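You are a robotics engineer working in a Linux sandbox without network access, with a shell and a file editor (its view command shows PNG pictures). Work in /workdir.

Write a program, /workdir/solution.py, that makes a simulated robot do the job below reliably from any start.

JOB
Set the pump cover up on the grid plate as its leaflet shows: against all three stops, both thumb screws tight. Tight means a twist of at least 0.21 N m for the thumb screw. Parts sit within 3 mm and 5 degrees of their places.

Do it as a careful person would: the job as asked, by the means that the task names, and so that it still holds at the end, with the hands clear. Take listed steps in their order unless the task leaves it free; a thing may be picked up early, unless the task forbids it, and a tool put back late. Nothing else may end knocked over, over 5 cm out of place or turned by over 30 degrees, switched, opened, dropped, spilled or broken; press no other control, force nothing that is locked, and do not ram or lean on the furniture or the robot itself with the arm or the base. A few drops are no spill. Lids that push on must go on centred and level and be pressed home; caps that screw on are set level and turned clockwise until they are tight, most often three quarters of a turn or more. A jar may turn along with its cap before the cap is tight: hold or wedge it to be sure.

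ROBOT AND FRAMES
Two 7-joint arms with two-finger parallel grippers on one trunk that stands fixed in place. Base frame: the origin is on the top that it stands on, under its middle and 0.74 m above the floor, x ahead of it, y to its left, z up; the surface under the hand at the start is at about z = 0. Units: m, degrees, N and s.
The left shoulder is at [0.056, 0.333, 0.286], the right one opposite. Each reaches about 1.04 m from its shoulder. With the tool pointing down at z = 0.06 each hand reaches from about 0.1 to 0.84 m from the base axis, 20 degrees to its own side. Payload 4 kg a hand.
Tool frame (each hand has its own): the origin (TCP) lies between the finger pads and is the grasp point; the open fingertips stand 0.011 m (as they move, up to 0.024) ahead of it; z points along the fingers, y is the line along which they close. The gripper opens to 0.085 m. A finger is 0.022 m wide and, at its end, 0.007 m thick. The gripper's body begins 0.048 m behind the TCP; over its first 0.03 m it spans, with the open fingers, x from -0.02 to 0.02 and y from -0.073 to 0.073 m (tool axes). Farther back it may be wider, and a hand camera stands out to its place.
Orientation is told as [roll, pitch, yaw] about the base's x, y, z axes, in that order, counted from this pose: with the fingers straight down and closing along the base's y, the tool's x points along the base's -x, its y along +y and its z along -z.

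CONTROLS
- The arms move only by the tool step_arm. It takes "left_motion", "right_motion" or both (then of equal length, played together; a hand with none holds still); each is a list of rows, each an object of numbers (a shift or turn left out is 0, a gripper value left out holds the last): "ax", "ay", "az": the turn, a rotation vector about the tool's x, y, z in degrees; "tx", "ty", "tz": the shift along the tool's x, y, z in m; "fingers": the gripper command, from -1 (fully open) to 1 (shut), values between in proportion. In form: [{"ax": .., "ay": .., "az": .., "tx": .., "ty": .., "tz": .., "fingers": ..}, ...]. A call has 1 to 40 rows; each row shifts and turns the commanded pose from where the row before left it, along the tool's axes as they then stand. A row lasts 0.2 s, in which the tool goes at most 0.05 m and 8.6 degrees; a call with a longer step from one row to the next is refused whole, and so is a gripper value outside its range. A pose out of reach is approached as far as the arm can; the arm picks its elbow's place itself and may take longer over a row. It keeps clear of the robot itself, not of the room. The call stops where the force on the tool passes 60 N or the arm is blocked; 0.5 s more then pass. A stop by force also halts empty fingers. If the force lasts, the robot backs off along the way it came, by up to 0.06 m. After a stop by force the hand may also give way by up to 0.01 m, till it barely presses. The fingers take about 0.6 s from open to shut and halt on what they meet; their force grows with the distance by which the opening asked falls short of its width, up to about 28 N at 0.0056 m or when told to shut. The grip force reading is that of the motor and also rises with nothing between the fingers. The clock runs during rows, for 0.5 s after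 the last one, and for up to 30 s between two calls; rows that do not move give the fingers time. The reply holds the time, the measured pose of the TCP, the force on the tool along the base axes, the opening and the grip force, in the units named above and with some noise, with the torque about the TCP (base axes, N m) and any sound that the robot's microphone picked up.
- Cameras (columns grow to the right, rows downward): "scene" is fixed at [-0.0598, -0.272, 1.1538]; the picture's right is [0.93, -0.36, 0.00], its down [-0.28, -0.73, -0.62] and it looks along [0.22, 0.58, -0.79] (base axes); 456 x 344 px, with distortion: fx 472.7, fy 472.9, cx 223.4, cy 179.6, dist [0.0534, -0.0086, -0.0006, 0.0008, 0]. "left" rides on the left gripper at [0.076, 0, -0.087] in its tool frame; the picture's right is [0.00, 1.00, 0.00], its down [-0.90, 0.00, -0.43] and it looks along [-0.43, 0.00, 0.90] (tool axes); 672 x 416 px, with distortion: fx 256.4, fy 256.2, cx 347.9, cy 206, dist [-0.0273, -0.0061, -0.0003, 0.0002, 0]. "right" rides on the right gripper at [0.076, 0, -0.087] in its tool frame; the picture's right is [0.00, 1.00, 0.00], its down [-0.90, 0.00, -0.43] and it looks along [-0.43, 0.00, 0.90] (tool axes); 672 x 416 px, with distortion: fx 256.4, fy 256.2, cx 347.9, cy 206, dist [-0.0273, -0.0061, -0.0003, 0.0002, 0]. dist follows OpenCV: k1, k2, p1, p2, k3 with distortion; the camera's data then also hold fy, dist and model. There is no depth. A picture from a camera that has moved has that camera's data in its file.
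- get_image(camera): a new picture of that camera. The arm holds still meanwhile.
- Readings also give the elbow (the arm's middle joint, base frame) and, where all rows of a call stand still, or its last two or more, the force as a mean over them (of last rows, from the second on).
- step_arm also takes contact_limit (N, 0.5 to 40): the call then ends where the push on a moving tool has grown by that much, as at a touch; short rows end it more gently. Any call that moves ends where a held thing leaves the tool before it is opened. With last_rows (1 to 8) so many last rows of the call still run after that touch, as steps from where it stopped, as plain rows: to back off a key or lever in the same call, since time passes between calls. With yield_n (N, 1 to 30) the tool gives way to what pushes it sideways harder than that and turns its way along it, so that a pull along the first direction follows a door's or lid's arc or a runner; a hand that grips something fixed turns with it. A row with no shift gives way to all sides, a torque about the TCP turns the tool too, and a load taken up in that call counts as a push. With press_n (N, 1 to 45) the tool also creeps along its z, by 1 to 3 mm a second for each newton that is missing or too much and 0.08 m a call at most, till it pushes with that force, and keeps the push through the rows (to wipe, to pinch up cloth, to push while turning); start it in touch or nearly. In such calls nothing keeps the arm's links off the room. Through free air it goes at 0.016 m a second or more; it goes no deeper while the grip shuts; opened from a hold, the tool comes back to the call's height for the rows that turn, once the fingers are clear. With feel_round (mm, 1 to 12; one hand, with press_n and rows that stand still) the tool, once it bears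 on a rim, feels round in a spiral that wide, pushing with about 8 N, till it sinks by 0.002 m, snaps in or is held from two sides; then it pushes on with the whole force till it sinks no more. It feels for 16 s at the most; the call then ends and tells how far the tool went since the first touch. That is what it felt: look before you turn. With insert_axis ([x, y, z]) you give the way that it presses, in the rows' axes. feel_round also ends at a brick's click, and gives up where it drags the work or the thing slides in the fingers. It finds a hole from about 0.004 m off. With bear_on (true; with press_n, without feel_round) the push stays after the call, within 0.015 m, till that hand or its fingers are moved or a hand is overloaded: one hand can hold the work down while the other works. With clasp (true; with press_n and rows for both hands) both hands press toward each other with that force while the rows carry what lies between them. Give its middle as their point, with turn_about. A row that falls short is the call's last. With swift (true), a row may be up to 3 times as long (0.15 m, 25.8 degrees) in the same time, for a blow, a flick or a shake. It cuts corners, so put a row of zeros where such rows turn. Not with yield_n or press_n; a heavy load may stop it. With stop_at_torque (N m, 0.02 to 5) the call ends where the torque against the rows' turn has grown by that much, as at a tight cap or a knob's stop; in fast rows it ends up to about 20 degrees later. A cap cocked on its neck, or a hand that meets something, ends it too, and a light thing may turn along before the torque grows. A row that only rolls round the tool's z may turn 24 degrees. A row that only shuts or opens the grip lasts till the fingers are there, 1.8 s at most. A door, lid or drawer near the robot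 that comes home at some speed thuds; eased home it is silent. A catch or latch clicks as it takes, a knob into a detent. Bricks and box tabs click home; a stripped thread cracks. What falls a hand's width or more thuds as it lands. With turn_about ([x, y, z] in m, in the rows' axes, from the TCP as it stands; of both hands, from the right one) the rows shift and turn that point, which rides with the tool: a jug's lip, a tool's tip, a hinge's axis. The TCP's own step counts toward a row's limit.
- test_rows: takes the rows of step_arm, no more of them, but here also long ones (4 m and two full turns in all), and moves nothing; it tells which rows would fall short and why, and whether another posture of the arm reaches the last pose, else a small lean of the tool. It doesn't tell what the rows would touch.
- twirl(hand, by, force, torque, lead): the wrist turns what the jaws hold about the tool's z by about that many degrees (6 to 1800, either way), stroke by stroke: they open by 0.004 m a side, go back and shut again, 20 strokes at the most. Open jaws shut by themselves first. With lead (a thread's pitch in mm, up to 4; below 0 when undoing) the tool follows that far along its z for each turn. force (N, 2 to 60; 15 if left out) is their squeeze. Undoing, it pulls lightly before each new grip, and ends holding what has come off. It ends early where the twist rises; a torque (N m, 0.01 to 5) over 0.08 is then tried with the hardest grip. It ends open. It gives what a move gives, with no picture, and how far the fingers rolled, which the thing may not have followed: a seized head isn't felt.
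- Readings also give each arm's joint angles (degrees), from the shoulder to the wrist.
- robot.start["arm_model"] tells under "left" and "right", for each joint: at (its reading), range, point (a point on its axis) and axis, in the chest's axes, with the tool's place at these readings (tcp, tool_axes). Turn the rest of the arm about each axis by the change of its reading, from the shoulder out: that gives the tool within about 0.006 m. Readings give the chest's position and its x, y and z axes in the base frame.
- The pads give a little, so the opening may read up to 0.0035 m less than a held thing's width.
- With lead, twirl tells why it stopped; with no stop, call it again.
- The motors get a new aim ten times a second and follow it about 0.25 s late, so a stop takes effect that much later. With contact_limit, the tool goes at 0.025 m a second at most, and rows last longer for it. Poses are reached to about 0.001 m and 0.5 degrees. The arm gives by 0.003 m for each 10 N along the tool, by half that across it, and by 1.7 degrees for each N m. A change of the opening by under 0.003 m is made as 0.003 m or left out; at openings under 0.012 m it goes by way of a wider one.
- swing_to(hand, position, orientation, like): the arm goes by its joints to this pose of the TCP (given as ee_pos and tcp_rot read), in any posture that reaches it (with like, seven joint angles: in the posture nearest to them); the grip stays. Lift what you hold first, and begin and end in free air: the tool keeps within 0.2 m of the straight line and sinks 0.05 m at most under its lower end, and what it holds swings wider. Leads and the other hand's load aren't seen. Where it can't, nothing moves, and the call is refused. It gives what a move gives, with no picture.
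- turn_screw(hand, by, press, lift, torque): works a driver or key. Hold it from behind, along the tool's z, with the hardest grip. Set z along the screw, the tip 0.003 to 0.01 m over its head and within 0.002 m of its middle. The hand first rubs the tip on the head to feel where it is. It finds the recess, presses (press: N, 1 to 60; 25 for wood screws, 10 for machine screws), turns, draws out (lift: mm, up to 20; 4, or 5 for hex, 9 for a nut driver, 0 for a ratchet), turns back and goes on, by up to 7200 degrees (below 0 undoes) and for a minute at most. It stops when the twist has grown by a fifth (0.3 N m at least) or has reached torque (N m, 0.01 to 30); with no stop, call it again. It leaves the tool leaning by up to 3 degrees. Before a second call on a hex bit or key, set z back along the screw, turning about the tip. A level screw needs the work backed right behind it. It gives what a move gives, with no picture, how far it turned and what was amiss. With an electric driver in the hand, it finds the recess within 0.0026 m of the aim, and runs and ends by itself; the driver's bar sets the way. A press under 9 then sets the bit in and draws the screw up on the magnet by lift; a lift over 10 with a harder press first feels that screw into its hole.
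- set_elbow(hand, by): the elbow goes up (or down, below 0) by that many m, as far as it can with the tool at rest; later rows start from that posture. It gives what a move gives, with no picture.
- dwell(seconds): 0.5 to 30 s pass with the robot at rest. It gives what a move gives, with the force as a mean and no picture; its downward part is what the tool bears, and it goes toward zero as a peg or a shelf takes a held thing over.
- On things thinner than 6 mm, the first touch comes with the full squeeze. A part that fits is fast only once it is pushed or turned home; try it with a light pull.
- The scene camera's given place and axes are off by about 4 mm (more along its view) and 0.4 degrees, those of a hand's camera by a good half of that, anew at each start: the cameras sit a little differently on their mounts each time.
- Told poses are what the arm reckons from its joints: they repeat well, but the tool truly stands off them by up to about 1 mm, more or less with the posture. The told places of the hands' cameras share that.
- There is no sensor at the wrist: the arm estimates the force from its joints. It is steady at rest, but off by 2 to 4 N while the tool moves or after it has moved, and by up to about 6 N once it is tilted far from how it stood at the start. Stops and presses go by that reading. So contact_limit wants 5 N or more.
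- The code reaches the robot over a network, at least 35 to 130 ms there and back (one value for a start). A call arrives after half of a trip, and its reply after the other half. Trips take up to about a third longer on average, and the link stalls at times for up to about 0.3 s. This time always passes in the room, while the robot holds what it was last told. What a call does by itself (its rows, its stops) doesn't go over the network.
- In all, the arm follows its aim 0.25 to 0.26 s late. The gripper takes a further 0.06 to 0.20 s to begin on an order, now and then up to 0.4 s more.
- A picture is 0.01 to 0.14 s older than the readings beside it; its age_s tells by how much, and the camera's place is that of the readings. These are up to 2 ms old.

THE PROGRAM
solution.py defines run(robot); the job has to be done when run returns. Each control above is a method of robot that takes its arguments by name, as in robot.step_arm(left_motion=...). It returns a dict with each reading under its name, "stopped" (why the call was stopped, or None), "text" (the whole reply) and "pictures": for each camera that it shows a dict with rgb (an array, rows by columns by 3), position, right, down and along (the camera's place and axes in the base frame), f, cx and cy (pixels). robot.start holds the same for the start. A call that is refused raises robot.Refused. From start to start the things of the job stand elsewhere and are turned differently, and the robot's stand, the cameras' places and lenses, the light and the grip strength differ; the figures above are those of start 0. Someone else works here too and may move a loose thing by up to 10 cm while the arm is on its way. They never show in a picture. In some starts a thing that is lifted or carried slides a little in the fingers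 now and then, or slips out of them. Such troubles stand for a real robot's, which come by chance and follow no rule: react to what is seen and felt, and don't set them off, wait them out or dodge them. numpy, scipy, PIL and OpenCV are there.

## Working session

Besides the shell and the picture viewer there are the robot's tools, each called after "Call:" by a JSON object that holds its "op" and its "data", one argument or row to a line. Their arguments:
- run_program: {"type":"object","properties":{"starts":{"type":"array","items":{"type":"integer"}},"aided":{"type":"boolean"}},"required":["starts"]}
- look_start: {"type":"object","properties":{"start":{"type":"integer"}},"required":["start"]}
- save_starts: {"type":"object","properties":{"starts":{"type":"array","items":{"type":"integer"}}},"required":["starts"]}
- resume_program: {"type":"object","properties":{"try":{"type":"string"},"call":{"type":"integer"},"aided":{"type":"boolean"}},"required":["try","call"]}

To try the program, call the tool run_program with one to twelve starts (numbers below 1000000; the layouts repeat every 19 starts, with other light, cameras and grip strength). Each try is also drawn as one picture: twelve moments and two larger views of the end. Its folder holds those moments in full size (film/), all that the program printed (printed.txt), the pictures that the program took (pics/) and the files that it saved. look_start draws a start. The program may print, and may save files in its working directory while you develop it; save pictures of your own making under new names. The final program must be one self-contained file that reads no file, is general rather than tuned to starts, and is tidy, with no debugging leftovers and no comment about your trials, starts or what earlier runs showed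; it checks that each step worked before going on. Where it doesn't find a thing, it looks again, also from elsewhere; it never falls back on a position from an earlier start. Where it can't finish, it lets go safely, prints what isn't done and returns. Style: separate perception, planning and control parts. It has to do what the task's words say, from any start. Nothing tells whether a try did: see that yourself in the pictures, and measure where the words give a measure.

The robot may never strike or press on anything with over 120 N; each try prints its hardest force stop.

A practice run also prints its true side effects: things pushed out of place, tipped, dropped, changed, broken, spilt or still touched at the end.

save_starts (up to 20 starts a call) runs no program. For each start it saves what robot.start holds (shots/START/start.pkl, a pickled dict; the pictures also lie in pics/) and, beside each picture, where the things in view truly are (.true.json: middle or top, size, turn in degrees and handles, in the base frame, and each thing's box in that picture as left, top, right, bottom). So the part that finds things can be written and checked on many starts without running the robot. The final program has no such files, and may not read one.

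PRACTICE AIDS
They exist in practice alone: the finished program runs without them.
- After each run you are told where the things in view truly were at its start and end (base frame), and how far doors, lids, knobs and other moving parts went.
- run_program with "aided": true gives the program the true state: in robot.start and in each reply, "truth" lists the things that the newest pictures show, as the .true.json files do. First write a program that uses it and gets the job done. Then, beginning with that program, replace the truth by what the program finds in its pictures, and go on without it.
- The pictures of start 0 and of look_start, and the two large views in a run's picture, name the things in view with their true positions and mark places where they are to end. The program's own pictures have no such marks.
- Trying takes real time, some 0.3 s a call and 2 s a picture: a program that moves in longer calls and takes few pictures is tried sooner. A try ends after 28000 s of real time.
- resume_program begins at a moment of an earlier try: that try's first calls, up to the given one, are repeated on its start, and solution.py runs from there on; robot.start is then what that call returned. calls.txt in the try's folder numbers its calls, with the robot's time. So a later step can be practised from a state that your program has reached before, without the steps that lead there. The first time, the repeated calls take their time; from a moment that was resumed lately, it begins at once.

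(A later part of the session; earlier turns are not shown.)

```bash
cd /workdir && ls && wc -l src/*.py && cat build.sh && diff -rq src src_023; cat src/*.py | awk 'length>120' | head; tail -3 mem.log; free -m
```

```text
__pycache__
build.sh
dev.py
e1.py
ed.py
ev
exp
ih.py
ih_011_start1.pkl
ih_011_start3.pkl
kin0.py
layouts.txt
lib0.py
mc1.txt
mc2.txt
mem.log
ortho0.py
pairs.pkl
pics
rs.py
runs
shots
solution.py
src
src_011
src_012
src_013
src_014
src_016
src_019
src_020
src_021
src_023
start0
starts.pkl
swings.pkl
t.py
t1.py
t10.py
t11.py
t12.py
t13.py
t14.py
t15.py
t16.py
t17.py
t18.py
t19.py
t2.py
t20.py
t21.py
t22.py
t23.py
t24.py
t25.py
t26.py
t27.py
t28.py
t29.py
t3.py
t30.py
t31.py
t32.py
t33.py
t34.py
t35.py
t36.py
t37.py
t38.py
t39.py
t4.py
t40.py
t41.py
t5.py
t6.py
t7.py
t8.py
t9.py
tr.sh
tri0.py
tv.py
v
   121 src/00_head.py
   198 src/10_kit.py
   300 src/20_view.py
   444 src/22_parts.py
    62 src/24_clutter.py
   152 src/26_bench.py
   188 src/30_arm.py
   166 src/32_room.py
   144 src/34_views.py
   162 src/36_holds.py
   342 src/38_moves.py
   232 src/40_arm.py
   136 src/50_look.py
   188 src/52_hand.py
   189 src/54_job.py
  3024 total
#!/bin/bash
cd /workdir
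cat src/*.py "$@" > solution.py
Files src/00_head.py and src_023/00_head.py differ
Files src/22_parts.py and src_023/22_parts.py differ
Files src/32_room.py and src_023/32_room.py differ
Files src/34_views.py and src_023/34_views.py differ
Files src/36_holds.py and src_023/36_holds.py differ
Files src/38_moves.py and src_023/38_moves.py differ
Files src/40_arm.py and src_023/40_arm.py differ
Files src/52_hand.py and src_023/52_hand.py differ
08:52:25 599 3385 1.69 161296 python3.13 157560 python3.13 98404 python3.13 16368 python3.13
08:53:26 562 3422 1.89 157020 python3.13 155668 python3.13 98404 python3.13 16368 python3.13
08:54:26 575 3408 1.96 158404 python3.13 158356 python3.13 98412 python3.13 16368 python3.13
               total        used        free      shared  buff/cache   available
Mem:            3984         352        3307          13         562        3632
Swap:              0           0           0
```

```bash
cd /workdir && cat exp/spies.py exp/all.py exp/e20.py exp/e21.py
```

```text
import sys; sys.path.insert(0,'/workdir'); import dev
G=globals()
def _d(a,b,k):
    c=np.zeros(3) if k.flat else k.middle
    return f"d{np.round((a(c)-b(c))*1e3,1).tolist()} r{np.round(np.degrees(rotation_vector(a.R@b.R.T)),1).tolist()}"
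def _state(b):
    out=[]
    for seat in LEAFLET:
        p=b.part_in(seat)
        if p:
            s,t=misfit(p.kind,b.plate.inverse()*p.pose,seat.pose); out.append(f"{p.kind.name[-5:]}{np.round(s*1e3,1).tolist()}{t:.1f}".replace(' ',''))
    return ' '.join(out)
def _loose(b): return '; '.join(f"{p.kind.name[-5:]} {np.round(b.plate.inverse()(p.middle)*1e3).astype(int).tolist()} T{tilt_of(p.pose):.0f}" for p in b.loose())+f" missing {[k.name for k in b.missing()]}"
def install():
    S=dev.spy
    S(Planner,'towards',lambda m,s,seat: dev.describe(m,s.bench,G) if m else 'NONE')
    S(Job,'sighted',lambda m,s,m0: dev.describe(m,s.bench,G) if m else 'NONE')
    S(G,'in_hand',lambda r,k,held,v,d: 'NONE' if r is None else _d(r,held,k)+f" like {likeness(k,v.tool*r,v.with_free(v.free*0+1))[1]:.2f} agree {support(k,v.tool*r,v.with_free(v.free*0+1)) or 0:.2f}")
    S(G,'identify',lambda r,k,pt,v,b,e=(): e and (f"{r[1]:.2f} T{tilt_of(r[0]):.0f} "+_d(r[0],e[0],k) if r[0] else 'NONE'))
    S(Bench,'review',lambda r,s,*a: r and 'GONE '+str([(p.kind.name,p.middle.round(3).tolist()) for p in r]))
    S(Bench,'take_stock',lambda r,s,v: f"{len(v)} views, {len(s.holders)} holders; "+_loose(s))
    S(Bench,'search_near',lambda r,s,*a: _loose(s))
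    S(Lookout,'inspect',lambda r,s,a: _state(s.bench))
    S(Transfer,'release',lambda r,s,p: 'ended '+_d(s.part.pose,s.move.place.part_pose,s.kind))
    S(Lookout,'calibrate',lambda r,s,a,v: f"{a.side} {a in s.plates and (s.plates[a].p.round(4).tolist(),round(float(np.degrees(s.plates[a].yaw)),2))} mount {_d(a.camera.mount,CAMERA_IN_TOOL,PLATE)}")
    S(G,'bearing_on_stops',lambda r,c: str((r*1e3).round(2)))
    S(G,'still_there',lambda r,k,p,v: f"{k.name} NONE" if r is None else filling(k,r,v)+agreement(k,r,v)<1.3 and f"{k.name} "+_d(r,p,k)+f" like {filling(k,r,v):.2f} agree {agreement(k,r,v):.2f}")
    import builtins
    import traceback
    def _print(*a):
        dev.trace('PRINT',*a); builtins.print(*a)
        e=sys.exc_info()[1]
        if e is not None and not isinstance(e,(Setback,Failure)): dev.trace('CRASH',traceback.format_exc())
    G['print']=_print
    adv=Job.advance
    def advance(s): dev.checkpoint(s,G,str(s.bench.first_gap())); adv(s)
    Job.advance=advance
_run=run
def whole(robot,ck=None):
    install(); robot=dev.Traced(robot)
    if not ck: return _run(robot)
    robot.n=int(ck.split('/')[-1]); job=dev.restore(f'/workdir/runs/{ck.split("/")[0]}/ck/{robot.n}.gz',G,robot)
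    for a in job.rig.arms: a.read(robot.start)
    survey=Lookout.survey
    def skip(s): Lookout.survey=survey
    Lookout.survey=skip; real=Rig,Job
    def the_job(r):
        G['Rig'],G['Job']=real; return job
    G['Rig'],G['Job']=(lambda r:job.rig),the_job
    _run(robot)

def run(robot): whole(robot)

def run(robot):
    pi=Bench.part_in
    def part_in(s,seat):
        if seat is LEAFLET[10] and not part_in.done:
            part_in.done=not pi(s,SCREW_SEATS[1])
            if not part_in.done: return None
        return pi(s,seat)
    part_in.done=False
    Bench.part_in=part_in
    whole(robot,'016_start15/542')

def run(robot):
    def work(s):
        s.stuck_at=None
        dev.trace('BEFORE',_loose(s.bench))
        for kind in (STOP,STRAP,SCREW,POST):
            part=[p for p in s.bench.loose() if p.kind is kind and (kind.flat or tilt_of(p.pose)>30)][0]
            d=s.planner().drag_of(part)
            dev.trace('DRAG',kind.name,(s.bench.plate.inverse()(part.middle)*1e3).round(), d and (d.arm.side,(s.bench.plate.R.T@d.shift*1e3).round(),'axis',(s.bench.plate.R.T@part.pose.axis).round(2)))
            if d:
                try:
                    drag_along(s.rig,d)
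                except Setback as e: dev.trace('SETBACK',e)
                s.bench.forget(part); s.lookout.search(d.arm,part.middle+d.shift)
    Job.work=work
    whole(robot,'021_start44/276')
```

```bash
cd /workdir && cat src/00_head.py src/10_kit.py src/26_bench.py
```

```text
"""Sets the pump cover up on the grid plate, as its leaflet shows."""
import copy
import itertools
from collections import Counter
from contextlib import suppress
from dataclasses import dataclass, replace
from functools import cached_property, lru_cache

import cv2
import numpy as np
from scipy import ndimage
from scipy.optimize import least_squares
from scipy.spatial import ConvexHull
from scipy.spatial.transform import Rotation

# ======================================================================================
# Geometry
# ======================================================================================

UP = np.array([0.0, 0.0, 1.0])
TOOL_DOWN = np.diag([-1.0, 1.0, -1.0])


def unit(v):
    v = np.asarray(v, float)
    return v / np.maximum(np.linalg.norm(v, axis=-1, keepdims=True), 1e-12)


def rotation(vector):
    return Rotation.from_rotvec(vector).as_matrix()


def rotation_vector(matrix):
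    return Rotation.from_matrix(matrix).as_rotvec()


def euler_angles(R):
    """Roll, pitch and yaw in degrees."""
    angles = np.arctan2(R[2, 1], R[2, 2]), -np.arcsin(R[2, 0].clip(-1, 1)), np.arctan2(R[1, 0], R[0, 0])
    return np.degrees(angles).tolist()


def turn_about(axis, angle):
    """Rotations about the coordinate axis with that index, for an array of angles."""
    angle = np.asarray(angle, float)
    i, j = (axis + 1) % 3, (axis + 2) % 3
    matrix = np.zeros(angle.shape + (3, 3))
    matrix[..., axis, axis] = 1.0
    matrix[..., i, i] = matrix[..., j, j] = np.cos(angle)
    matrix[..., j, i] = np.sin(angle)
    matrix[..., i, j] = -np.sin(angle)
    return matrix


def wrap(angle, period=2 * np.pi):
    return (angle + period / 2) % period - period / 2


def angle_between(a, b):
    return float(np.arccos(np.clip(unit(a) @ unit(b), -1.0, 1.0)))


def ramp(x, low, high):
    """0 at low and beyond it, 1 at high and beyond it."""
    return np.clip((x - low) / (high - low), 0, 1)


def batches(rows, size):
    """A long array or list, in pieces of a handy size."""
    return [rows[first:first + size] for first in range(0, len(rows), size)]


def box_skin(low, high, spacing):
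    """Points on the faces of a box."""
    ticks = [np.linspace(a, b, int(np.ceil((b - a) / spacing)) + 1) for a, b in zip(low, high)]
    points = np.stack(np.meshgrid(*ticks), -1).reshape(-1, 3)
    return points[(np.isclose(points, low) | np.isclose(points, high)).any(1)]


@dataclass(frozen=True, eq=False)
class Pose:
    """A place and an orientation; `a * b` chains poses and `a(points)` carries points."""
    p: np.ndarray
    R: np.ndarray

    def __mul__(self, other):
        return Pose(self.p + self.R @ other.p, self.R @ other.R)

    def __call__(self, points):
        return np.asarray(points, float) @ self.R.T + self.p

    def inverse(self):
        return Pose(-self.R.T @ self.p, self.R.T)

    def shifted(self, by):
        return Pose(self.p + by, self.R)

    def nudged(self, twist):
        """Shifted by the first three numbers, and turned about its place by the last three."""
        return Pose(self.p + twist[:3], rotation(twist[3:6]) @ self.R)

    @property
    def axis(self):
        return self.R[:, 2]

    @property
    def yaw(self):
        return float(np.arctan2(self.R[1, 0], self.R[0, 0]))


def level_pose(x, y, z, yaw=0.0):
    return Pose(np.array([x, y, z], float), turn_about(2, yaw))


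ORIGIN = level_pose(0, 0, 0)


def tool_turn(yaw, lean=0.0):
    """The tool pointing down; a lean above zero tips it about its y with the camera up."""
    return turn_about(2, yaw) @ TOOL_DOWN @ turn_about(1, lean)


# ======================================================================================
# The kit and its leaflet. Lengths are in metres, but shapes are given in millimetres.
# The plate's frame lies at its middle hole, on its top, with x to the right and y away from
# the yellow stripe. A round part's frame lies at its lower tip, with z along it.
# ======================================================================================

MM = 0.001
PITCH = 0.030
PLATE_TOP = 0.016
GRID = [(u, v) for u in range(-3, 4) for v in range(-2, 3)]
INSERTS = [(-2, 0), (2, 0)]
HOLE_RADIUS = 0.004
PEG_LENGTH = 0.013


def hole_point(hole):
    return np.array([hole[0] * PITCH, hole[1] * PITCH, 0.0])


GRID_POINTS = np.array([hole_point(hole) for hole in GRID])


def lathe(*rings, at=(0, 0), sides=32):
    """The corners of a convex solid made of rings, each given as (height, radius)."""
    turn = np.arange(sides) * 2 * np.pi / sides
    return MM * np.concatenate([
        np.column_stack([at[0] + r * np.cos(turn), at[1] + r * np.sin(turn), np.full(sides, z)])
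        for z, r in rings])


def slab(xs, ys, zs, rounding):
    """The corners of a block whose upright edges are rounded."""
    return np.concatenate([
        lathe((zs[0], rounding), (zs[1], rounding), at=(x, y), sides=12)
        for x in (xs[0] + rounding, xs[1] - rounding) for y in (ys[0] + rounding, ys[1] - rounding)])


@dataclass(frozen=True, eq=False)
class Kind:
    """One sort of part: its convex pieces in its own paint and in bare metal, and its holes."""
    name: str
    paint: str
    painted: list
    bare: list = ()
    holes: list = ()        # (x, y, z, radius) of each mouth
    flat: bool = False      # lies on its face; all others are round
    lying: float = 90.0     # its tilt when it lies on the bench
    facets: int = 0         # turns about z that look the same; 0 for any

    @property
    def pieces(self):
        return [*self.painted, *self.bare]

    @cached_property
    def corners(self):
        return np.concatenate(self.pieces)

    @cached_property
    def middle(self):
        """The middle of its painted bulk."""
        hulls = [ConvexHull(piece) for piece in self.painted]
        return np.average([(h.min_bound + h.max_bound) / 2 for h in hulls], 0, [h.volume for h in hulls])

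    @cached_property
    def planes(self):
        """For each piece, the planes of its faces."""
        return [np.unique(ConvexHull(piece).equations.round(6), axis=0) for piece in self.pieces]

    @cached_property
    def skin(self):
        """Points spread closely over its surface."""
        points = []
        for piece, planes in zip(self.pieces, self.planes):
            inner = piece.mean(0)
            rays = box_skin(piece.min(0), piece.max(0), 0.0014) - inner
            reach = rays @ planes[:, :3].T / -(planes[:, 3] + planes[:, :3] @ inner)
            points.append(inner + rays / reach.max(1, keepdims=True))
        return np.concatenate(points)

    def some_skin(self, count):
        return self.skin[np.random.default_rng(0).permutation(len(self.skin))[:count]]


PEG = lathe((0, 3.1), (0.7, 3.7), (13, 3.7))
REST = Kind("rest", "blue", [lathe((13, 9.8), (32, 9.8), (33, 8.8))], [PEG])
STOP = Kind("stop", "red", [lathe((13, 7.9), (48.2, 7.9), (51, 5.1))], [PEG])
POST = Kind("heel post", "green", [lathe((13, 8.9), (40.3, 8.9), (41, 8.2))],
            [PEG, lathe((41, 3.7), (50.5, 3.7), (52, 2.4))])
TOWER = Kind("tower", "black", [lathe((13, 7.9), (17, 7.9)), lathe((17, 4.9), (55, 4.9)),
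                                lathe((54.5, 8), (59.5, 15), (75, 15), (81, 8), sides=6)],
             [PEG], lying=84.0, facets=6)
SCREW = Kind("thumb screw", "gold", [lathe((46, 7.9), (57, 7.9)), lathe((57, 14), (68.2, 14), (69, 13.4))],
             [lathe((0, 2.8), (1, 3.6), (46, 3.8))], lying=80.0)
STRAP = Kind("strap", "orange", [slab((-31.8, 39.9), (-10, 10), (0, 11.8), 2)],
             holes=[(0, 0, 12, 4.5), (30, 0, 12, 4)], flat=True, facets=1)
COVER = Kind("cover", "grey", [slab((-51, 51), (-41.6, 51.4), (0, 8.5), 7.5), lathe((8, 17), (34, 16.5)),
                               lathe((8, 9), (17, 9), at=(25.8, -28))],
             holes=[(0, 0, 33.6, 9.2), (25.8, -28, 17, 5)]
             + [(x, y, 8.5, 2.8) for x in (-43, 43) for y in (-33.75, 43.3)], flat=True, facets=1)
PLATE = Kind("plate", "grey", [slab((-110, 110), (-80, 80), (-16, 0), 4),
                               slab((-135, 135), (-12, 12), (-16, -8), 1)], flat=True, facets=1)
HOLDERS = [Kind("holder", "grey", [slab((-48, 48), (-85, 85), (0, top), 5)], flat=True, facets=2,
                holes=[(x, y, top, 4) for x in (-28, 28) for y in (-62, 0, 62)]) for top in (20, 24)]
COUNTS = {REST: 3, STOP: 3, POST: 2, COVER: 1, STRAP: 2, SCREW: 2, TOWER: 2}


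@dataclass(eq=False)
class Part:
    kind: Kind
    pose: Pose

    @property
    def middle(self):
        return self.pose(self.kind.middle)

    @property
    def pieces(self):
        return [self.pose(piece) for piece in self.kind.pieces]

    def gaps(self, points):
        """About how far points lie from each piece; below zero, how deep in it."""
        local = self.pose.inverse()(points)
        return np.array([(local @ planes[:, :3].T + planes[:, 3]).max(-1) for planes in self.kind.planes])

    def covers(self, points, gap):
        """Which points lie within about that gap of the part."""
        return self.gaps(points).min(0) < gap

    def lies_under(self, other, gap):
        """Whether the other part is in the way of lifting this one."""
        points = other.pose(other.kind.some_skin(300))
        points = points[np.linalg.norm((points - self.middle)[:, :2], axis=1) < 0.08]
        return bool(self.covers(points - np.arange(0.005, 0.09, 0.005)[:, None, None] * UP, gap).any())


@dataclass(frozen=True, eq=False)
class Seat:
    """Where a part belongs, in the plate's frame."""
    kind: Kind
    hole: tuple
    height: float = -PEG_LENGTH
    yaw: float = 0.0
    play: float = 0.004     # how far off a seated part may seem to be, with two degrees for each millimetre

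    def __str__(self):
        return f"{self.kind.name} at hole {self.hole}"

    @property
    def pose(self):
        return level_pose(*hole_point(self.hole)[:2], self.height, self.yaw)


REST_TOP, POST_SHOULDER, SCREW_TRAVEL = 0.020, 0.028, 0.006
LEAFLET = ([Seat(REST, hole) for hole in ((-1, 1), (-1, -1), (1, 0))]
           + [Seat(STOP, hole) for hole in ((-2, 1), (-1, 2), (1, 2))]
           + [Seat(POST, hole) for hole in ((-3, 0), (3, 0))]
           + [Seat(COVER, (0, 0), REST_TOP, play=0.003)]
           + [Seat(STRAP, hole, POST_SHOULDER, yaw, play=0.002) for hole, yaw in zip(INSERTS, (np.pi, 0.0))]
           + [Seat(SCREW, hole, 0.0) for hole in INSERTS]
           + [Seat(TOWER, hole) for hole in ((-3, 2), (3, 2))])
COVER_SEAT, = (seat for seat in LEAFLET if seat.kind is COVER)
SCREW_SEATS = [seat for seat in LEAFLET if seat.kind is SCREW]
# Where each stop meets the cover: the point on the cover, the way to the stop, and the gap
# that is left there between a cover and a stop that both stand exactly over their holes.
STOP_CONTACTS = [((-.0515, .03, 0), (-1, 0, 0), .0005), ((-.03, .0518, 0), (0, 1, 0), .0002),
                 ((.03, .0518, 0), (0, 1, 0), .0002)]
SPARE_HOLES = [(-3, -2), (3, -2), (-2, -2), (2, -2), (0, -2)]

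# The work place, in the plate's frame: two walls, and a row of leaflets that lean back.
LEFT_WALL, BACK_WALL, FRONT_EDGE, TAPE = -0.38, 0.42, -0.39, 0.32
LEAFLET_FOOT, LEAFLET_LEFT, LEAFLET_TOP, LEAFLET_SLOPE = 0.222, -0.23, 0.27, np.radians(57.0)


def room_heights(plate, points):
    """How high the walls and the leaflets stand over points of the bench."""
    u, v, _ = np.moveaxis(plate.inverse()(points), -1, 0)
    leaflet = np.clip((v - LEAFLET_FOOT) * np.tan(LEAFLET_SLOPE), 0, LEAFLET_TOP) * (u > LEAFLET_LEFT)
    return np.where((u < LEFT_WALL) | (v > BACK_WALL), np.inf, leaflet)


def wall_gaps(plate, points):
    """How far points are from the walls and the leaflets."""
    u, v, _ = np.moveaxis(plate.inverse()(points), -1, 0)
    z = points[..., 2]
    face = (LEAFLET_FOOT - v) * np.sin(LEAFLET_SLOPE) + z * np.cos(LEAFLET_SLOPE)
    beside = np.hypot(np.maximum(LEAFLET_LEFT - u, 0), np.maximum(face, 0))
    leaflet = np.maximum(np.where(beside > 0, beside, face), z - LEAFLET_TOP)
    return np.minimum(leaflet, np.minimum(u - LEFT_WALL, BACK_WALL - v))


def behind_leaflet(plate, points, places):
    """Which points are hidden by the leaflets from these places: their sight passes under the slope."""
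    start, end = plate.inverse()(points), plate.inverse()(places)
    share = (LEAFLET_LEFT + 0.015 - start[..., :1]) / np.maximum(end[..., :1] - start[..., :1], 1e-6)
    _, v, z = np.moveaxis(start + np.clip(share, 0, 1) * (end - start), -1, 0)
    return (share[..., 0] < 1) & (z + PLATE_TOP < (v - LEAFLET_FOOT - 0.005) * np.tan(LEAFLET_SLOPE))



# ======================================================================================
# Perception: what is known of the bench
# ======================================================================================

def misfit(kind, pose, wanted):
    """How far a pose is from a wanted one: the shift of its middle, and its turn in degrees."""
    turn = angle_between(pose.axis, wanted.axis)
    if kind.facets:
        turn = max(turn, abs(wrap((wanted.inverse() * pose).yaw, 2 * np.pi / kind.facets)))
    return pose(kind.middle) - wanted(kind.middle), np.degrees(turn)


def bearing_on_stops(cover):
    """How far a cover, given in the plate's frame, presses each stop back. The stops have play in
    their holes: a little is needed to be sure of touching them, and much would make them lean."""
    return np.array([(cover(point) - point) @ way - gap for point, way, gap in STOP_CONTACTS])


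def against_stops(cover, leeway=0.0):
    bearing = bearing_on_stops(cover)
    return bearing.min() > 0.00015 - leeway and bearing.max() < 0.0015 + leeway


class Bench:
    """The plate, and everything that has been seen on it and round it."""

    def __init__(self, plate):
        self.plate = plate
        self.parts, self.holders = [], []
        self.clutter = Clutter(plate)

    @property
    def blocks(self):
        return [Part(PLATE, self.plate), *self.holders]

    def part_in(self, seat):
        """The part that sits in this seat, or None. A strap with its screw through it can't be far off."""
        pinned = seat.kind is STRAP and self.part_in(SCREW_SEATS[INSERTS.index(seat.hole)])
        play = 0.006 if pinned else seat.play
        low = -0.003 - SCREW_TRAVEL * (seat.kind is SCREW)
        for part in self.parts:
            if part.kind is seat.kind:
                shift, turn = misfit(part.kind, part.pose, self.plate * seat.pose)
                if np.linalg.norm(shift[:2]) < play and low < shift[2] < 0.003 and turn < 2 * play / MM:
                    return part
        return None

    def first_gap(self):
        """The first seat in the leaflet's order that is not filled, or None."""
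        return next((seat for seat in LEAFLET if not self.part_in(seat)), None)

    def cover_on_rests(self):
        """The cover if it lies on its rests, near enough to its place to be slid there; else None."""
        for part in self.parts:
            if part.kind is COVER:
                shift, turn = misfit(COVER, part.pose, self.plate * COVER_SEAT.pose)
                if np.linalg.norm(shift) < 0.012 and abs(shift[2]) < 0.002 and turn < 12 and tilt_of(part.pose) < 3:
                    return part
        return None

    def screwed_down(self, seat):
        return self.plate.inverse()(self.part_in(seat).pose.p)[2] < 0.002 - SCREW_TRAVEL

    def movable(self):
        """All parts but those in the seats before the first gap."""
        done = list(itertools.takewhile(bool, map(self.part_in, LEAFLET)))
        return [part for part in self.parts if part not in done]

    def loose(self):
        seated = [self.part_in(seat) for seat in LEAFLET]
        return [part for part in self.parts if part not in seated]

    def missing(self):
        """How many of each kind have not been found."""
        short = {kind: count - sum(part.kind is kind for part in self.parts) for kind, count in COUNTS.items()}
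        return {kind: count for kind, count in short.items() if count > 0}

    def doubt(self, part):
        """The things beyond the tape belong to another job, so a part there has to show more plainly."""
        return 0.2 * (self.plate.inverse()(part.middle)[0] > TAPE + 0.015)

    def search(self, views, votes):
        """Adds the likeliest of the missing parts."""
        for kind, count in self.missing().items():
            found = [(sureness - self.doubt(part), part)
                     for sureness, part in find_parts(kind, votes, views, self.blocks, self.parts)]
            found.sort(key=lambda pair: -pair[0])
            self.parts += [part for sureness, part in found[:count] if sureness > SURE]

    def search_near(self, views, point, reach=0.12):
        centre = self.plate.inverse()(point) * [1, 1, 0]
        self.search(views, Votes(views, self.plate, centre - reach, centre + reach))

    def take_stock(self, views):
        """Starts afresh from views of the whole bench, keeping only the parts that are in their seats."""
        loose = self.loose()
        self.parts = [part for part in self.parts if part not in loose]
        votes = Votes(views, self.plate)
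        self.holders = find_holders(votes, views, self.plate)
        self.search(views, votes)
        self.clutter = Clutter(self.plate)
        for view in views:
            self.clutter.add(view, self.parts + self.holders)

    def shows(self, view, part):
        """Whether a view has a plain sight of where a part is thought to be."""
        points = part.pose(part.kind.some_skin(24))
        in_sight = view.sees(points) & ~behind_leaflet(self.plate, points, view.pose.p)
        if in_sight.mean() < 0.9 or view.scale(part.middle) < 750:
            return False
        lines = unit(view.pose.p - points) * np.arange(0.012, 0.15, 0.006)[:, None, None] + points
        others = [other for other in self.parts + self.holders
                  if other is not part and np.linalg.norm(other.middle - part.middle) < 0.2]
        hidden = np.any([other.covers(lines, 0.001).any(0) for other in others], 0)
        return np.mean(hidden) < 0.3 and unit(view.pose.p - part.middle)[2] > 0.6

    def review(self, views):
        """Forgets the loose parts that the views show to have gone, and returns them."""
        gone = []
        for part in self.loose():
            shares = [likeness(part.kind, part.pose, view)[1] for view in views if self.shows(view, part)]
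            if shares and max(shares) < -0.4:
                gone.append(part)
        self.forget(*gone)
        return gone

    def remeasure(self, part, views):
        """Brings a seated part's pose up to date if enough of it shows, and forgets it if it has gone."""
        views = [view.facing(part, self.parts) for view in views]
        views = [view for view in views if support(part.kind, part.pose, view) is not None]
        if len(views) < 2:
            return
        pose = still_there(part.kind, part.pose, views)
        worth = merit(part.kind, pose, views) if pose else 0.0
        if worth < 0.75:
            other, sureness = identify(part.kind, part.middle, views, self.blocks, [part.pose])
            pose = other if sureness > max(SURE, worth + 0.1) else pose
        if pose:
            part.pose = pose
        elif filling(part.kind, part.pose, views) < 0:
            self.forget(part)

    def forget(self, *parts):
        self.parts = [part for part in self.parts if part not in parts]

    def obstacles(self, without):
        """Points on everything but these parts."""
        things = [thing for thing in self.parts + self.blocks if thing not in without]
        strange = self.clutter.tops()[:, None] + flat_grid(*[np.array([-MM, 0, MM])] * 2, 0.0).reshape(-1, 3)
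        return np.concatenate([thing.pose(thing.kind.skin) for thing in things] + [strange.reshape(-1, 3)])
```

```bash
cd /workdir && cat src/32_room.py src/36_holds.py
```

```text
# ======================================================================================
# Planning: free space and paths
# ======================================================================================

TRAVEL_FLOOR, REAR = 0.11, -0.22
VIA_BEND = 0.72     # at the corners of a path the wrist is well bent, since it may have passed through straight
# The robot sets its elbow a little differently from a plan, so the arm keeps farther off the walls there.
ELBOW_PLAY = 0.02 * ramp(np.abs(ARM_BALLS[:, 0] + ARM_BALLS[:, 1] - 3), 1.5, 0)


class FreeSpace:
    """Where one arm, with its load, is clear of the room and of the rest of the robot."""

    def __init__(self, chain, plate, other_chain, other_posture, fingers):
        self.chain, self.plate, self.fingers = chain, plate, fingers
        centres, radii = body_balls(other_chain, other_posture[None], finger_balls(FULL_OPENING))
        self.fixed = np.concatenate(
            [MAST_BALLS, column_balls(other_chain), np.column_stack([centres[0], radii])])
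        self.column = column_balls(chain)

    def gaps(self, q, floor=0.0):
        """The least gap in each posture, with the hand kept above the floor height. The unseen room
        behind the robot is out of bounds, and so is a hanging elbow, to which the robot does not swing."""
        if len(q) > 200:
            return np.concatenate([self.gaps(some, floor) for some in batches(q, 200)])
        centres, radii = body_balls(self.chain, q, self.fingers)
        arm = len(ARM_BALLS)
        undersides = centres[..., 2] - radii
        folded = (np.linalg.norm(centres[:, arm - 2:, None] - centres[:, None, :6], axis=-1)
                  - radii[arm - 2:, None] - radii[:6])
        gaps = [ball_gaps(centres[:, 1:], radii[1:], self.fixed),
                ball_gaps(centres[:, 6:], radii[6:], self.column),
                folded.min((1, 2)), undersides[:, :arm - 1].min(1) - 0.06,
                (centres[..., 0] - radii).min(1) - REAR, 0.15 * self.chain.elbow_rise(q) - 0.005]
        if floor:
            gaps.append(undersides[:, arm - 1:].min(1) - floor + 0.02)
        if self.plate is not None:
            radii[:arm] += ELBOW_PLAY
            gaps.append((wall_gaps(self.plate, centres[:, 1:]) - radii[1:]).min(1))
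        return np.min(gaps, 0)

    def floor_lift(self, q):
        """How far the hand has to rise from each posture to be at travelling height."""
        centres, radii = body_balls(self.chain, q, self.fingers)
        return TRAVEL_FLOOR + 0.003 - (centres[..., 2] - radii)[:, len(ARM_BALLS) - 1:].min(1)

    def detour(self, starts, ends):
        """A cost for straight moves of the joints that take the tool far off its way, or that are not clear."""
        q = starts + np.linspace(0, 1, 7)[:, None, None] * (ends - starts)
        blocked = self.gaps(q[1:-1].reshape(-1, 7)).reshape(5, -1).min(0) < 0.01
        return 8 * np.maximum(straying(self.chain.forward(q)[0][..., -1, :]) - 0.04, 0) + 2.5 * blocked

    def path(self, start, goal):
        """Postures that lead from start to goal by clear straight moves of the joints, or None.
        Routes branch out from both ends until two of them meet."""
        ends = np.array([start, goal])
        tightest = self.gaps(ends, TRAVEL_FLOOR) - 0.004

        def clear(q):
            least = (tightest + 0.03 * np.abs(q[:, None] - ends).max(-1)).min(1)
            return self.gaps(q, TRAVEL_FLOOR) > np.minimum(least, 0.015)

        if headway(clear, ends[:1], ends[1:])[0] == 1:
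            return [goal]
        chance = np.random.default_rng(0)
        low, high = (self.chain.limits + [0.1, -0.1]).T
        trees = [[start]], [[goal]]
        for spread in (0.15, 0.3, 0.5, 0.8) + (1.2, 0.6, 2.0) * 6:
            vias = start + chance.uniform(0, 1, (120, 1)) * (goal - start)
            vias = np.clip(vias + chance.normal(0, spread, vias.shape), low, high)
            vias = vias[(self.gaps(vias, TRAVEL_FLOOR) > 0.02) & (straightness(vias, VIA_BEND) == 0)]
            if len(vias):
                heads, tails = (branch_out(clear, tree, vias) for tree in trees)
                routes = [head + tail[-2::-1] for head, tail in zip(heads, tails) if head and tail]
                if routes:
                    return cut_short(clear, min(routes, key=self.length), chance)
        return None

    def length(self, route):
        """The cost of a route, for the joints and for the tool."""
        q = np.concatenate([np.linspace(a, b, 6) for a, b in zip(route, route[1:])])
        return travel(*route) + 4 * straying(self.chain.forward(q)[0][:, -1])


def headway(clear, starts, ends):
    """Which share of each straight move from a start to its end is clear."""
    starts, ends = np.broadcast_arrays(starts, ends)
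    count = 2 + int(np.abs(ends - starts).max() / 0.06)
    passed = np.zeros(len(starts), int)
    for first in range(0, count, 8):
        alive = np.flatnonzero(passed == first)
        if len(alive):
            shares = np.arange(first + 1, min(first + 8, count) + 1)[:, None] / count
            q = starts[alive, None] + shares * (ends - starts)[alive, None]
            passed[alive] += np.logical_and.accumulate(clear(q.reshape(-1, 7)).reshape(len(alive), -1), 1).sum(1)
    return passed / count


def branch_out(clear, tree, vias):
    """Adds routes that lead towards the vias, and returns for each via the route to it, or None."""
    tips = np.array([route[-1] for route in tree])
    nearest = travel(vias[:, None], tips).argmin(1)
    arrivals = []
    for i, via, share in zip(nearest, vias, headway(clear, tips[nearest], vias)):
        tip = via if share == 1 else tips[i] + 0.7 * share * (via - tips[i])
        if share > 0.05 and straightness(tip, VIA_BEND) == 0:
            tree.append(tree[i] + [tip])
        arrivals.append(tree[-1] if share == 1 else None)
    return arrivals


def cut_short(clear, route, chance):
    """The corners of a route after its start, once those that are needless have been left out
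    and the others drawn in as far as they go."""
    for _ in range(4):
        corners, at = route[:1], 0
        while at < len(route) - 1:
            shares = headway(clear, route[at][None], np.array(route[at + 1:]))
            at += 1 + np.flatnonzero(shares == 1).max(initial=0)
            corners.append(route[at])
        route = corners
        for i in range(1, len(route) - 1):
            before, corner, after = route[i - 1:i + 2]
            options = corner + chance.uniform(0, 1, (40, 7)) ** 2 * ((before + after) / 2 - corner)
            passable = headway(clear, before[None], options) + headway(clear, options, after[None]) == 2
            options = options[passable & (straightness(options, VIA_BEND) == 0)]
            route[i] = min([corner, *options], key=lambda option: travel(before, option, after))
    return route[1:]


def travel(*postures):
    """The cost of going through these postures: mostly the turn of the busiest joint."""
    steps = [np.abs(b - a) for a, b in zip(postures, postures[1:])]
    return sum(step.max(-1) + 0.15 * step.sum(-1) for step in steps)


def straightness(q, bend=0.55):
    """Above zero where the elbow or the wrist is nearly straight: the robot may not find such a posture."""
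    return np.maximum(bend - np.abs(q[..., 5]), 0) + np.maximum(0.4 - q[..., 3], 0)


def over_backwards(q):
    """Where the shoulder is turned round and bent back: there is seldom a clear way into such a posture."""
    return (q[..., 1] < 0) & (np.abs(q[..., 0]) > 1.6)


def halfway(start, end):
    options = start + np.array([.5, .4, .6, .3, .7, .2, .8])[:, None] * (end - start)
    return options[straightness(options, VIA_BEND).argmin()]


def straying(track):
    """How far the points of a track get from the straight way between its ends."""
    way = track[-1] - track[0]
    shares = ((track - track[0]) * way).sum(-1, keepdims=True) / ((way * way).sum(-1, keepdims=True) + 1e-9)
    return np.linalg.norm(track - track[0] - np.clip(shares, 0, 1) * way, axis=-1).max(0)


def swings(chain, start, end):
    """A straight move of the joints, cut into pieces in which the tool strays little."""
    track = chain.forward(np.linspace(start, end, 15))[0][:, -1]
    if straying(track) < 0.14 and track[:, 2].min() > min(track[0, 2], track[-1, 2]) - 0.035:
        return [end]
    middle = halfway(start, end)
    return swings(chain, start, middle) + swings(chain, middle, end)


# ======================================================================================
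# Planning: ways to hold a part, and room for the hand
# ======================================================================================

@dataclass(frozen=True, eq=False)
class Zone:
    """Where the pads can bear on a part, in millimetres: they close along the y of a frame on it."""
    width: float
    zs: tuple
    xs: tuple = (0, 0)
    frame: Pose = ORIGIN
    cost: float = 0.0
    leans: tuple = tuple(range(-150, 151, 15))


def spun(degrees, x=0.0):
    return level_pose(x * MM, 0, 0, np.radians(degrees))


def endwise(low, high, zs=(-3, 3), xs=(-3, 3)):
    """The zone on two faces that lie across a round part's axis at these heights."""
    return Zone(high - low, zs, xs, Pose((low + high) / 2 * MM * UP, turn_about(0, np.pi / 2)), 2.0, (0,))


SLANTS = tuple(range(-60, 61, 15))
ZONES = {
    REST: [Zone(19.6, (13, 32)), Zone(7.4, (1, 12), cost=1.0), endwise(0, 33)],
    STOP: [Zone(15.8, (13, 48)), Zone(7.4, (1, 12), cost=1.5), endwise(0, 51)],
    POST: [Zone(17.8, (13, 40)), endwise(0, 52)],
    TOWER: [Zone(26, (59.5, 75), (-6, 6)), Zone(30, (59.5, 75), frame=spun(30), cost=1.0),
            Zone(9.8, (17, 54), cost=0.6)],
    SCREW: [Zone(28, (57, 68)), Zone(15.8, (46, 57), cost=0.5), Zone(7.6, (15, 46), cost=0.8),
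            endwise(57, 69, (7, 14), (-6, 6))],
    STRAP: [Zone(20, (0, 11.8), (-30, 38), leans=SLANTS), Zone(20, (0, 11.8), (-38, 30), spun(180), leans=SLANTS)]
           + [Zone(71.7, (0, 11.8), (-8, 8), spun(spin, 4.05), 2.5, SLANTS) for spin in (90, 270)]
           + [Zone(11.8, (-10, 10), (-34, 34), Pose(STRAP.middle, turn_about(0, np.pi / 2)) * spun(spin), 1.0, SLANTS)
              for spin in (0, 180)],
    COVER: [Zone(33.6, (12, 34), frame=spun(spin), cost=0.8 * (spin % 180 != 90), leans=SLANTS[1:-1])
            for spin in range(0, 360, 45)]}
STEEPEST = np.radians(62)
STAND_OFF = 0.08
PAD_HALF_WIDTH, PAD_LENGTH, PALM = 0.011, 0.037, -0.048


@dataclass(frozen=True, eq=False)
class Holds:
    """Places of the TCP in a part's frame that share one orientation and one opening."""
    width: float
    R: np.ndarray
    places: np.ndarray
    costs: np.ndarray


def bearing_of_pads(contact, width):
    """For sets of points in the tool frame: over what length the pads bear on each, and how far in from their rim."""
    x, z, tip = contact[..., 0], contact[..., 2], fingertip(width)
    depth = np.minimum(PAD_HALF_WIDTH - np.abs(x), np.minimum(tip - z, z - tip + PAD_LENGTH))
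    lengths = [np.where(depth > 0.001, a, -1).max(1) - np.where(depth > 0.001, a, 1).min(1) for a in (x, z)]
    return np.max(lengths, 0), depth.max(1)


def fouls_hand(skin, width):
    """For sets of points in the tool frame: whether any stands in the way of the fingers or the palm."""
    (x, y, z), tip = np.moveaxis(skin, -1, 0), fingertip(width)
    between = (((np.abs(x) < PAD_HALF_WIDTH + 0.002) & (z < tip + 0.002))
               | ((np.abs(x) < 0.022) & (z < tip - PAD_LENGTH + 0.001)))
    return (between & ((np.abs(y) > width / 2 + 0.0006) | (z < PALM + 0.004))).any(1)


@lru_cache(maxsize=None)
def holds_of(kind):
    """The ways to hold a part so that the pads bear well on it and nothing else of the hand touches it."""
    families, skin = [], kind.some_skin(2500)
    for zone, lean in ((zone, lean) for zone in ZONES[kind] for lean in zone.leans):
        R, width = zone.frame.R @ tool_turn(0, np.radians(lean)), zone.width * MM
        contact = zone.frame([(x * MM, 0, z * MM) for x in np.arange(zone.xs[0], zone.xs[1] + 1, 2)
                              for z in np.arange(zone.zs[0], zone.zs[1] + .1, 1)])
        places = zone.frame([(x * MM, 0, z * MM) for x in np.arange(zone.xs[0] - 28, zone.xs[1] + 29, 2)
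                             for z in np.arange(zone.zs[0] - 29, zone.zs[1] + 29, 2)])
        length, depth = np.hstack([bearing_of_pads((contact - some[:, None]) @ R, width)
                                   for some in batches(places, 100)])
        good = np.flatnonzero((length > 0.0055) & (depth > 0.003))
        good = [i for some in batches(good, 100) for i in some[~fouls_hand((skin - places[some, None]) @ R, width)]]
        if good:
            costs = zone.cost + 0.008 / (length[good] + 0.001) + 0.004 / depth[good] + 0.7 * (kind.flat and lean != 0)
            if kind is STRAP:
                costs += 15 * np.abs(places[good, 0] - 0.024)
            families.append(Holds(width, R, places[good], costs))
    return families


def spins_of(kind, pose):
    """The poses that look the same as this one; for a round part, a ring of them."""
    R = pose.R
    if kind is STRAP and tilt_of(pose) > 30:
        return [pose, centred(kind, pose(kind.middle), R @ turn_about(0, np.pi))]
    if not kind.facets:
        across = level_across(pose) if 15 < tilt_of(pose) < 165 else unit(np.cross(pose.axis, [1.0, 0.0, 0.0]))
        R = np.column_stack([np.cross(across, pose.axis), across, pose.axis])
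    count = kind.facets or 24
    return [Pose(pose.p, R @ turn_about(2, 2 * np.pi * i / count)) for i in range(count)]


class Clearance:
    """How far it is sideways from a point to the nearest thing that stands as high as it."""
    CELL, STEP, FAR = 0.001, 0.002, 0.1
    TIGHT = 0.0015

    def __init__(self, plate, points):
        corners = plate([BENCH_LOW - 0.03, BENCH_HIGH + [0.13, 0.03, 0]])[:, :2]
        self.low = np.array([*corners.min(0), -self.STEP])
        self.size = np.array([self.CELL, self.CELL, self.STEP])
        self.shape = np.array([*np.ptp(corners, axis=0) / self.CELL, 55], int)
        xs, ys = (start + (np.arange(count) + 0.5) * self.CELL for start, count in zip(self.low[:2], self.shape))
        heights = np.concatenate([np.minimum(room_heights(plate, flat_grid(some, ys, 0.0)), 1).astype(np.float32)
                                  for some in batches(xs, 50)])
        np.maximum.at(heights, self.cells(points)[:2], points[:, 2].astype(np.float32))
        heights = cv2.morphologyEx(heights, cv2.MORPH_CLOSE, np.ones((3, 3), np.uint8))
        self.room = np.zeros(self.shape[[2, 0, 1]], np.uint8)
        for level in range(1, self.shape[2]):
            free = (heights < (level - 1) * self.STEP + 0.0005).astype(np.uint8)
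            self.room[level] = 2 * np.minimum(cv2.distanceTransform(free, cv2.DIST_L2, 5), self.FAR / self.CELL)

    def cells(self, points):
        index = np.clip((points - self.low) / self.size, 0, self.shape - 1).astype(np.int32)
        return index[..., 0], index[..., 1], index[..., 2]

    def beside(self, points):
        i, j, level = self.cells(points)
        return (self.room[level, i, j] - 1.0) * self.CELL / 2

    def for_hand(self, width, R, places, margin=0.0, coarseness=1):
        """The room round a hand that is just open enough for this width, at each place."""
        points, gaps = hand_skin(width + 2 * self.TIGHT, coarseness)
        points = points @ R.T - (gaps[:, None] + margin) * UP
        points = points[np.argsort(points[:, 2])]
        room = self.beside(places[:, None] + points[:8]).min(1)
        points = points[points[:, 2] + places[:, 2].min() < self.shape[2] * self.STEP]
        alive = room >= self.TIGHT
        if len(points) and alive.any():
            room[alive] = self.beside(places[alive, None] + points).min(1)
        return room

    def cost(self, width, R, places, exact):
        """What the lack of room costs at each place; infinite where the hand does not fit."""
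        room = self.for_hand(width, R, places, coarseness=1 if exact else 4)
        fits = room >= self.TIGHT
        if exact and fits.any() and R[2, 2] > -0.98:
            for back in (STAND_OFF / 3, STAND_OFF):
                room[fits] = np.minimum(room, self.for_hand(width, R, places - back * R[:, 2]))[fits]
            fits = room >= self.TIGHT
        cost = np.where(fits, 0.008 / (np.maximum(room, 0) + self.TIGHT), np.inf)
        if fits.any():
            cost[fits] += 0.5 * (self.for_hand(width, R, places[fits], 0.002, coarseness=4) < self.TIGHT)
        return cost

    def opening(self, width, tool):
        """The opening that leaves as much room inside the fingers as outside them."""
        room = self.for_hand(width, tool.R, tool.p[None])[0]
        return width + 2 * float(np.clip((self.TIGHT + room) / 2, 0.002, 0.008))
```

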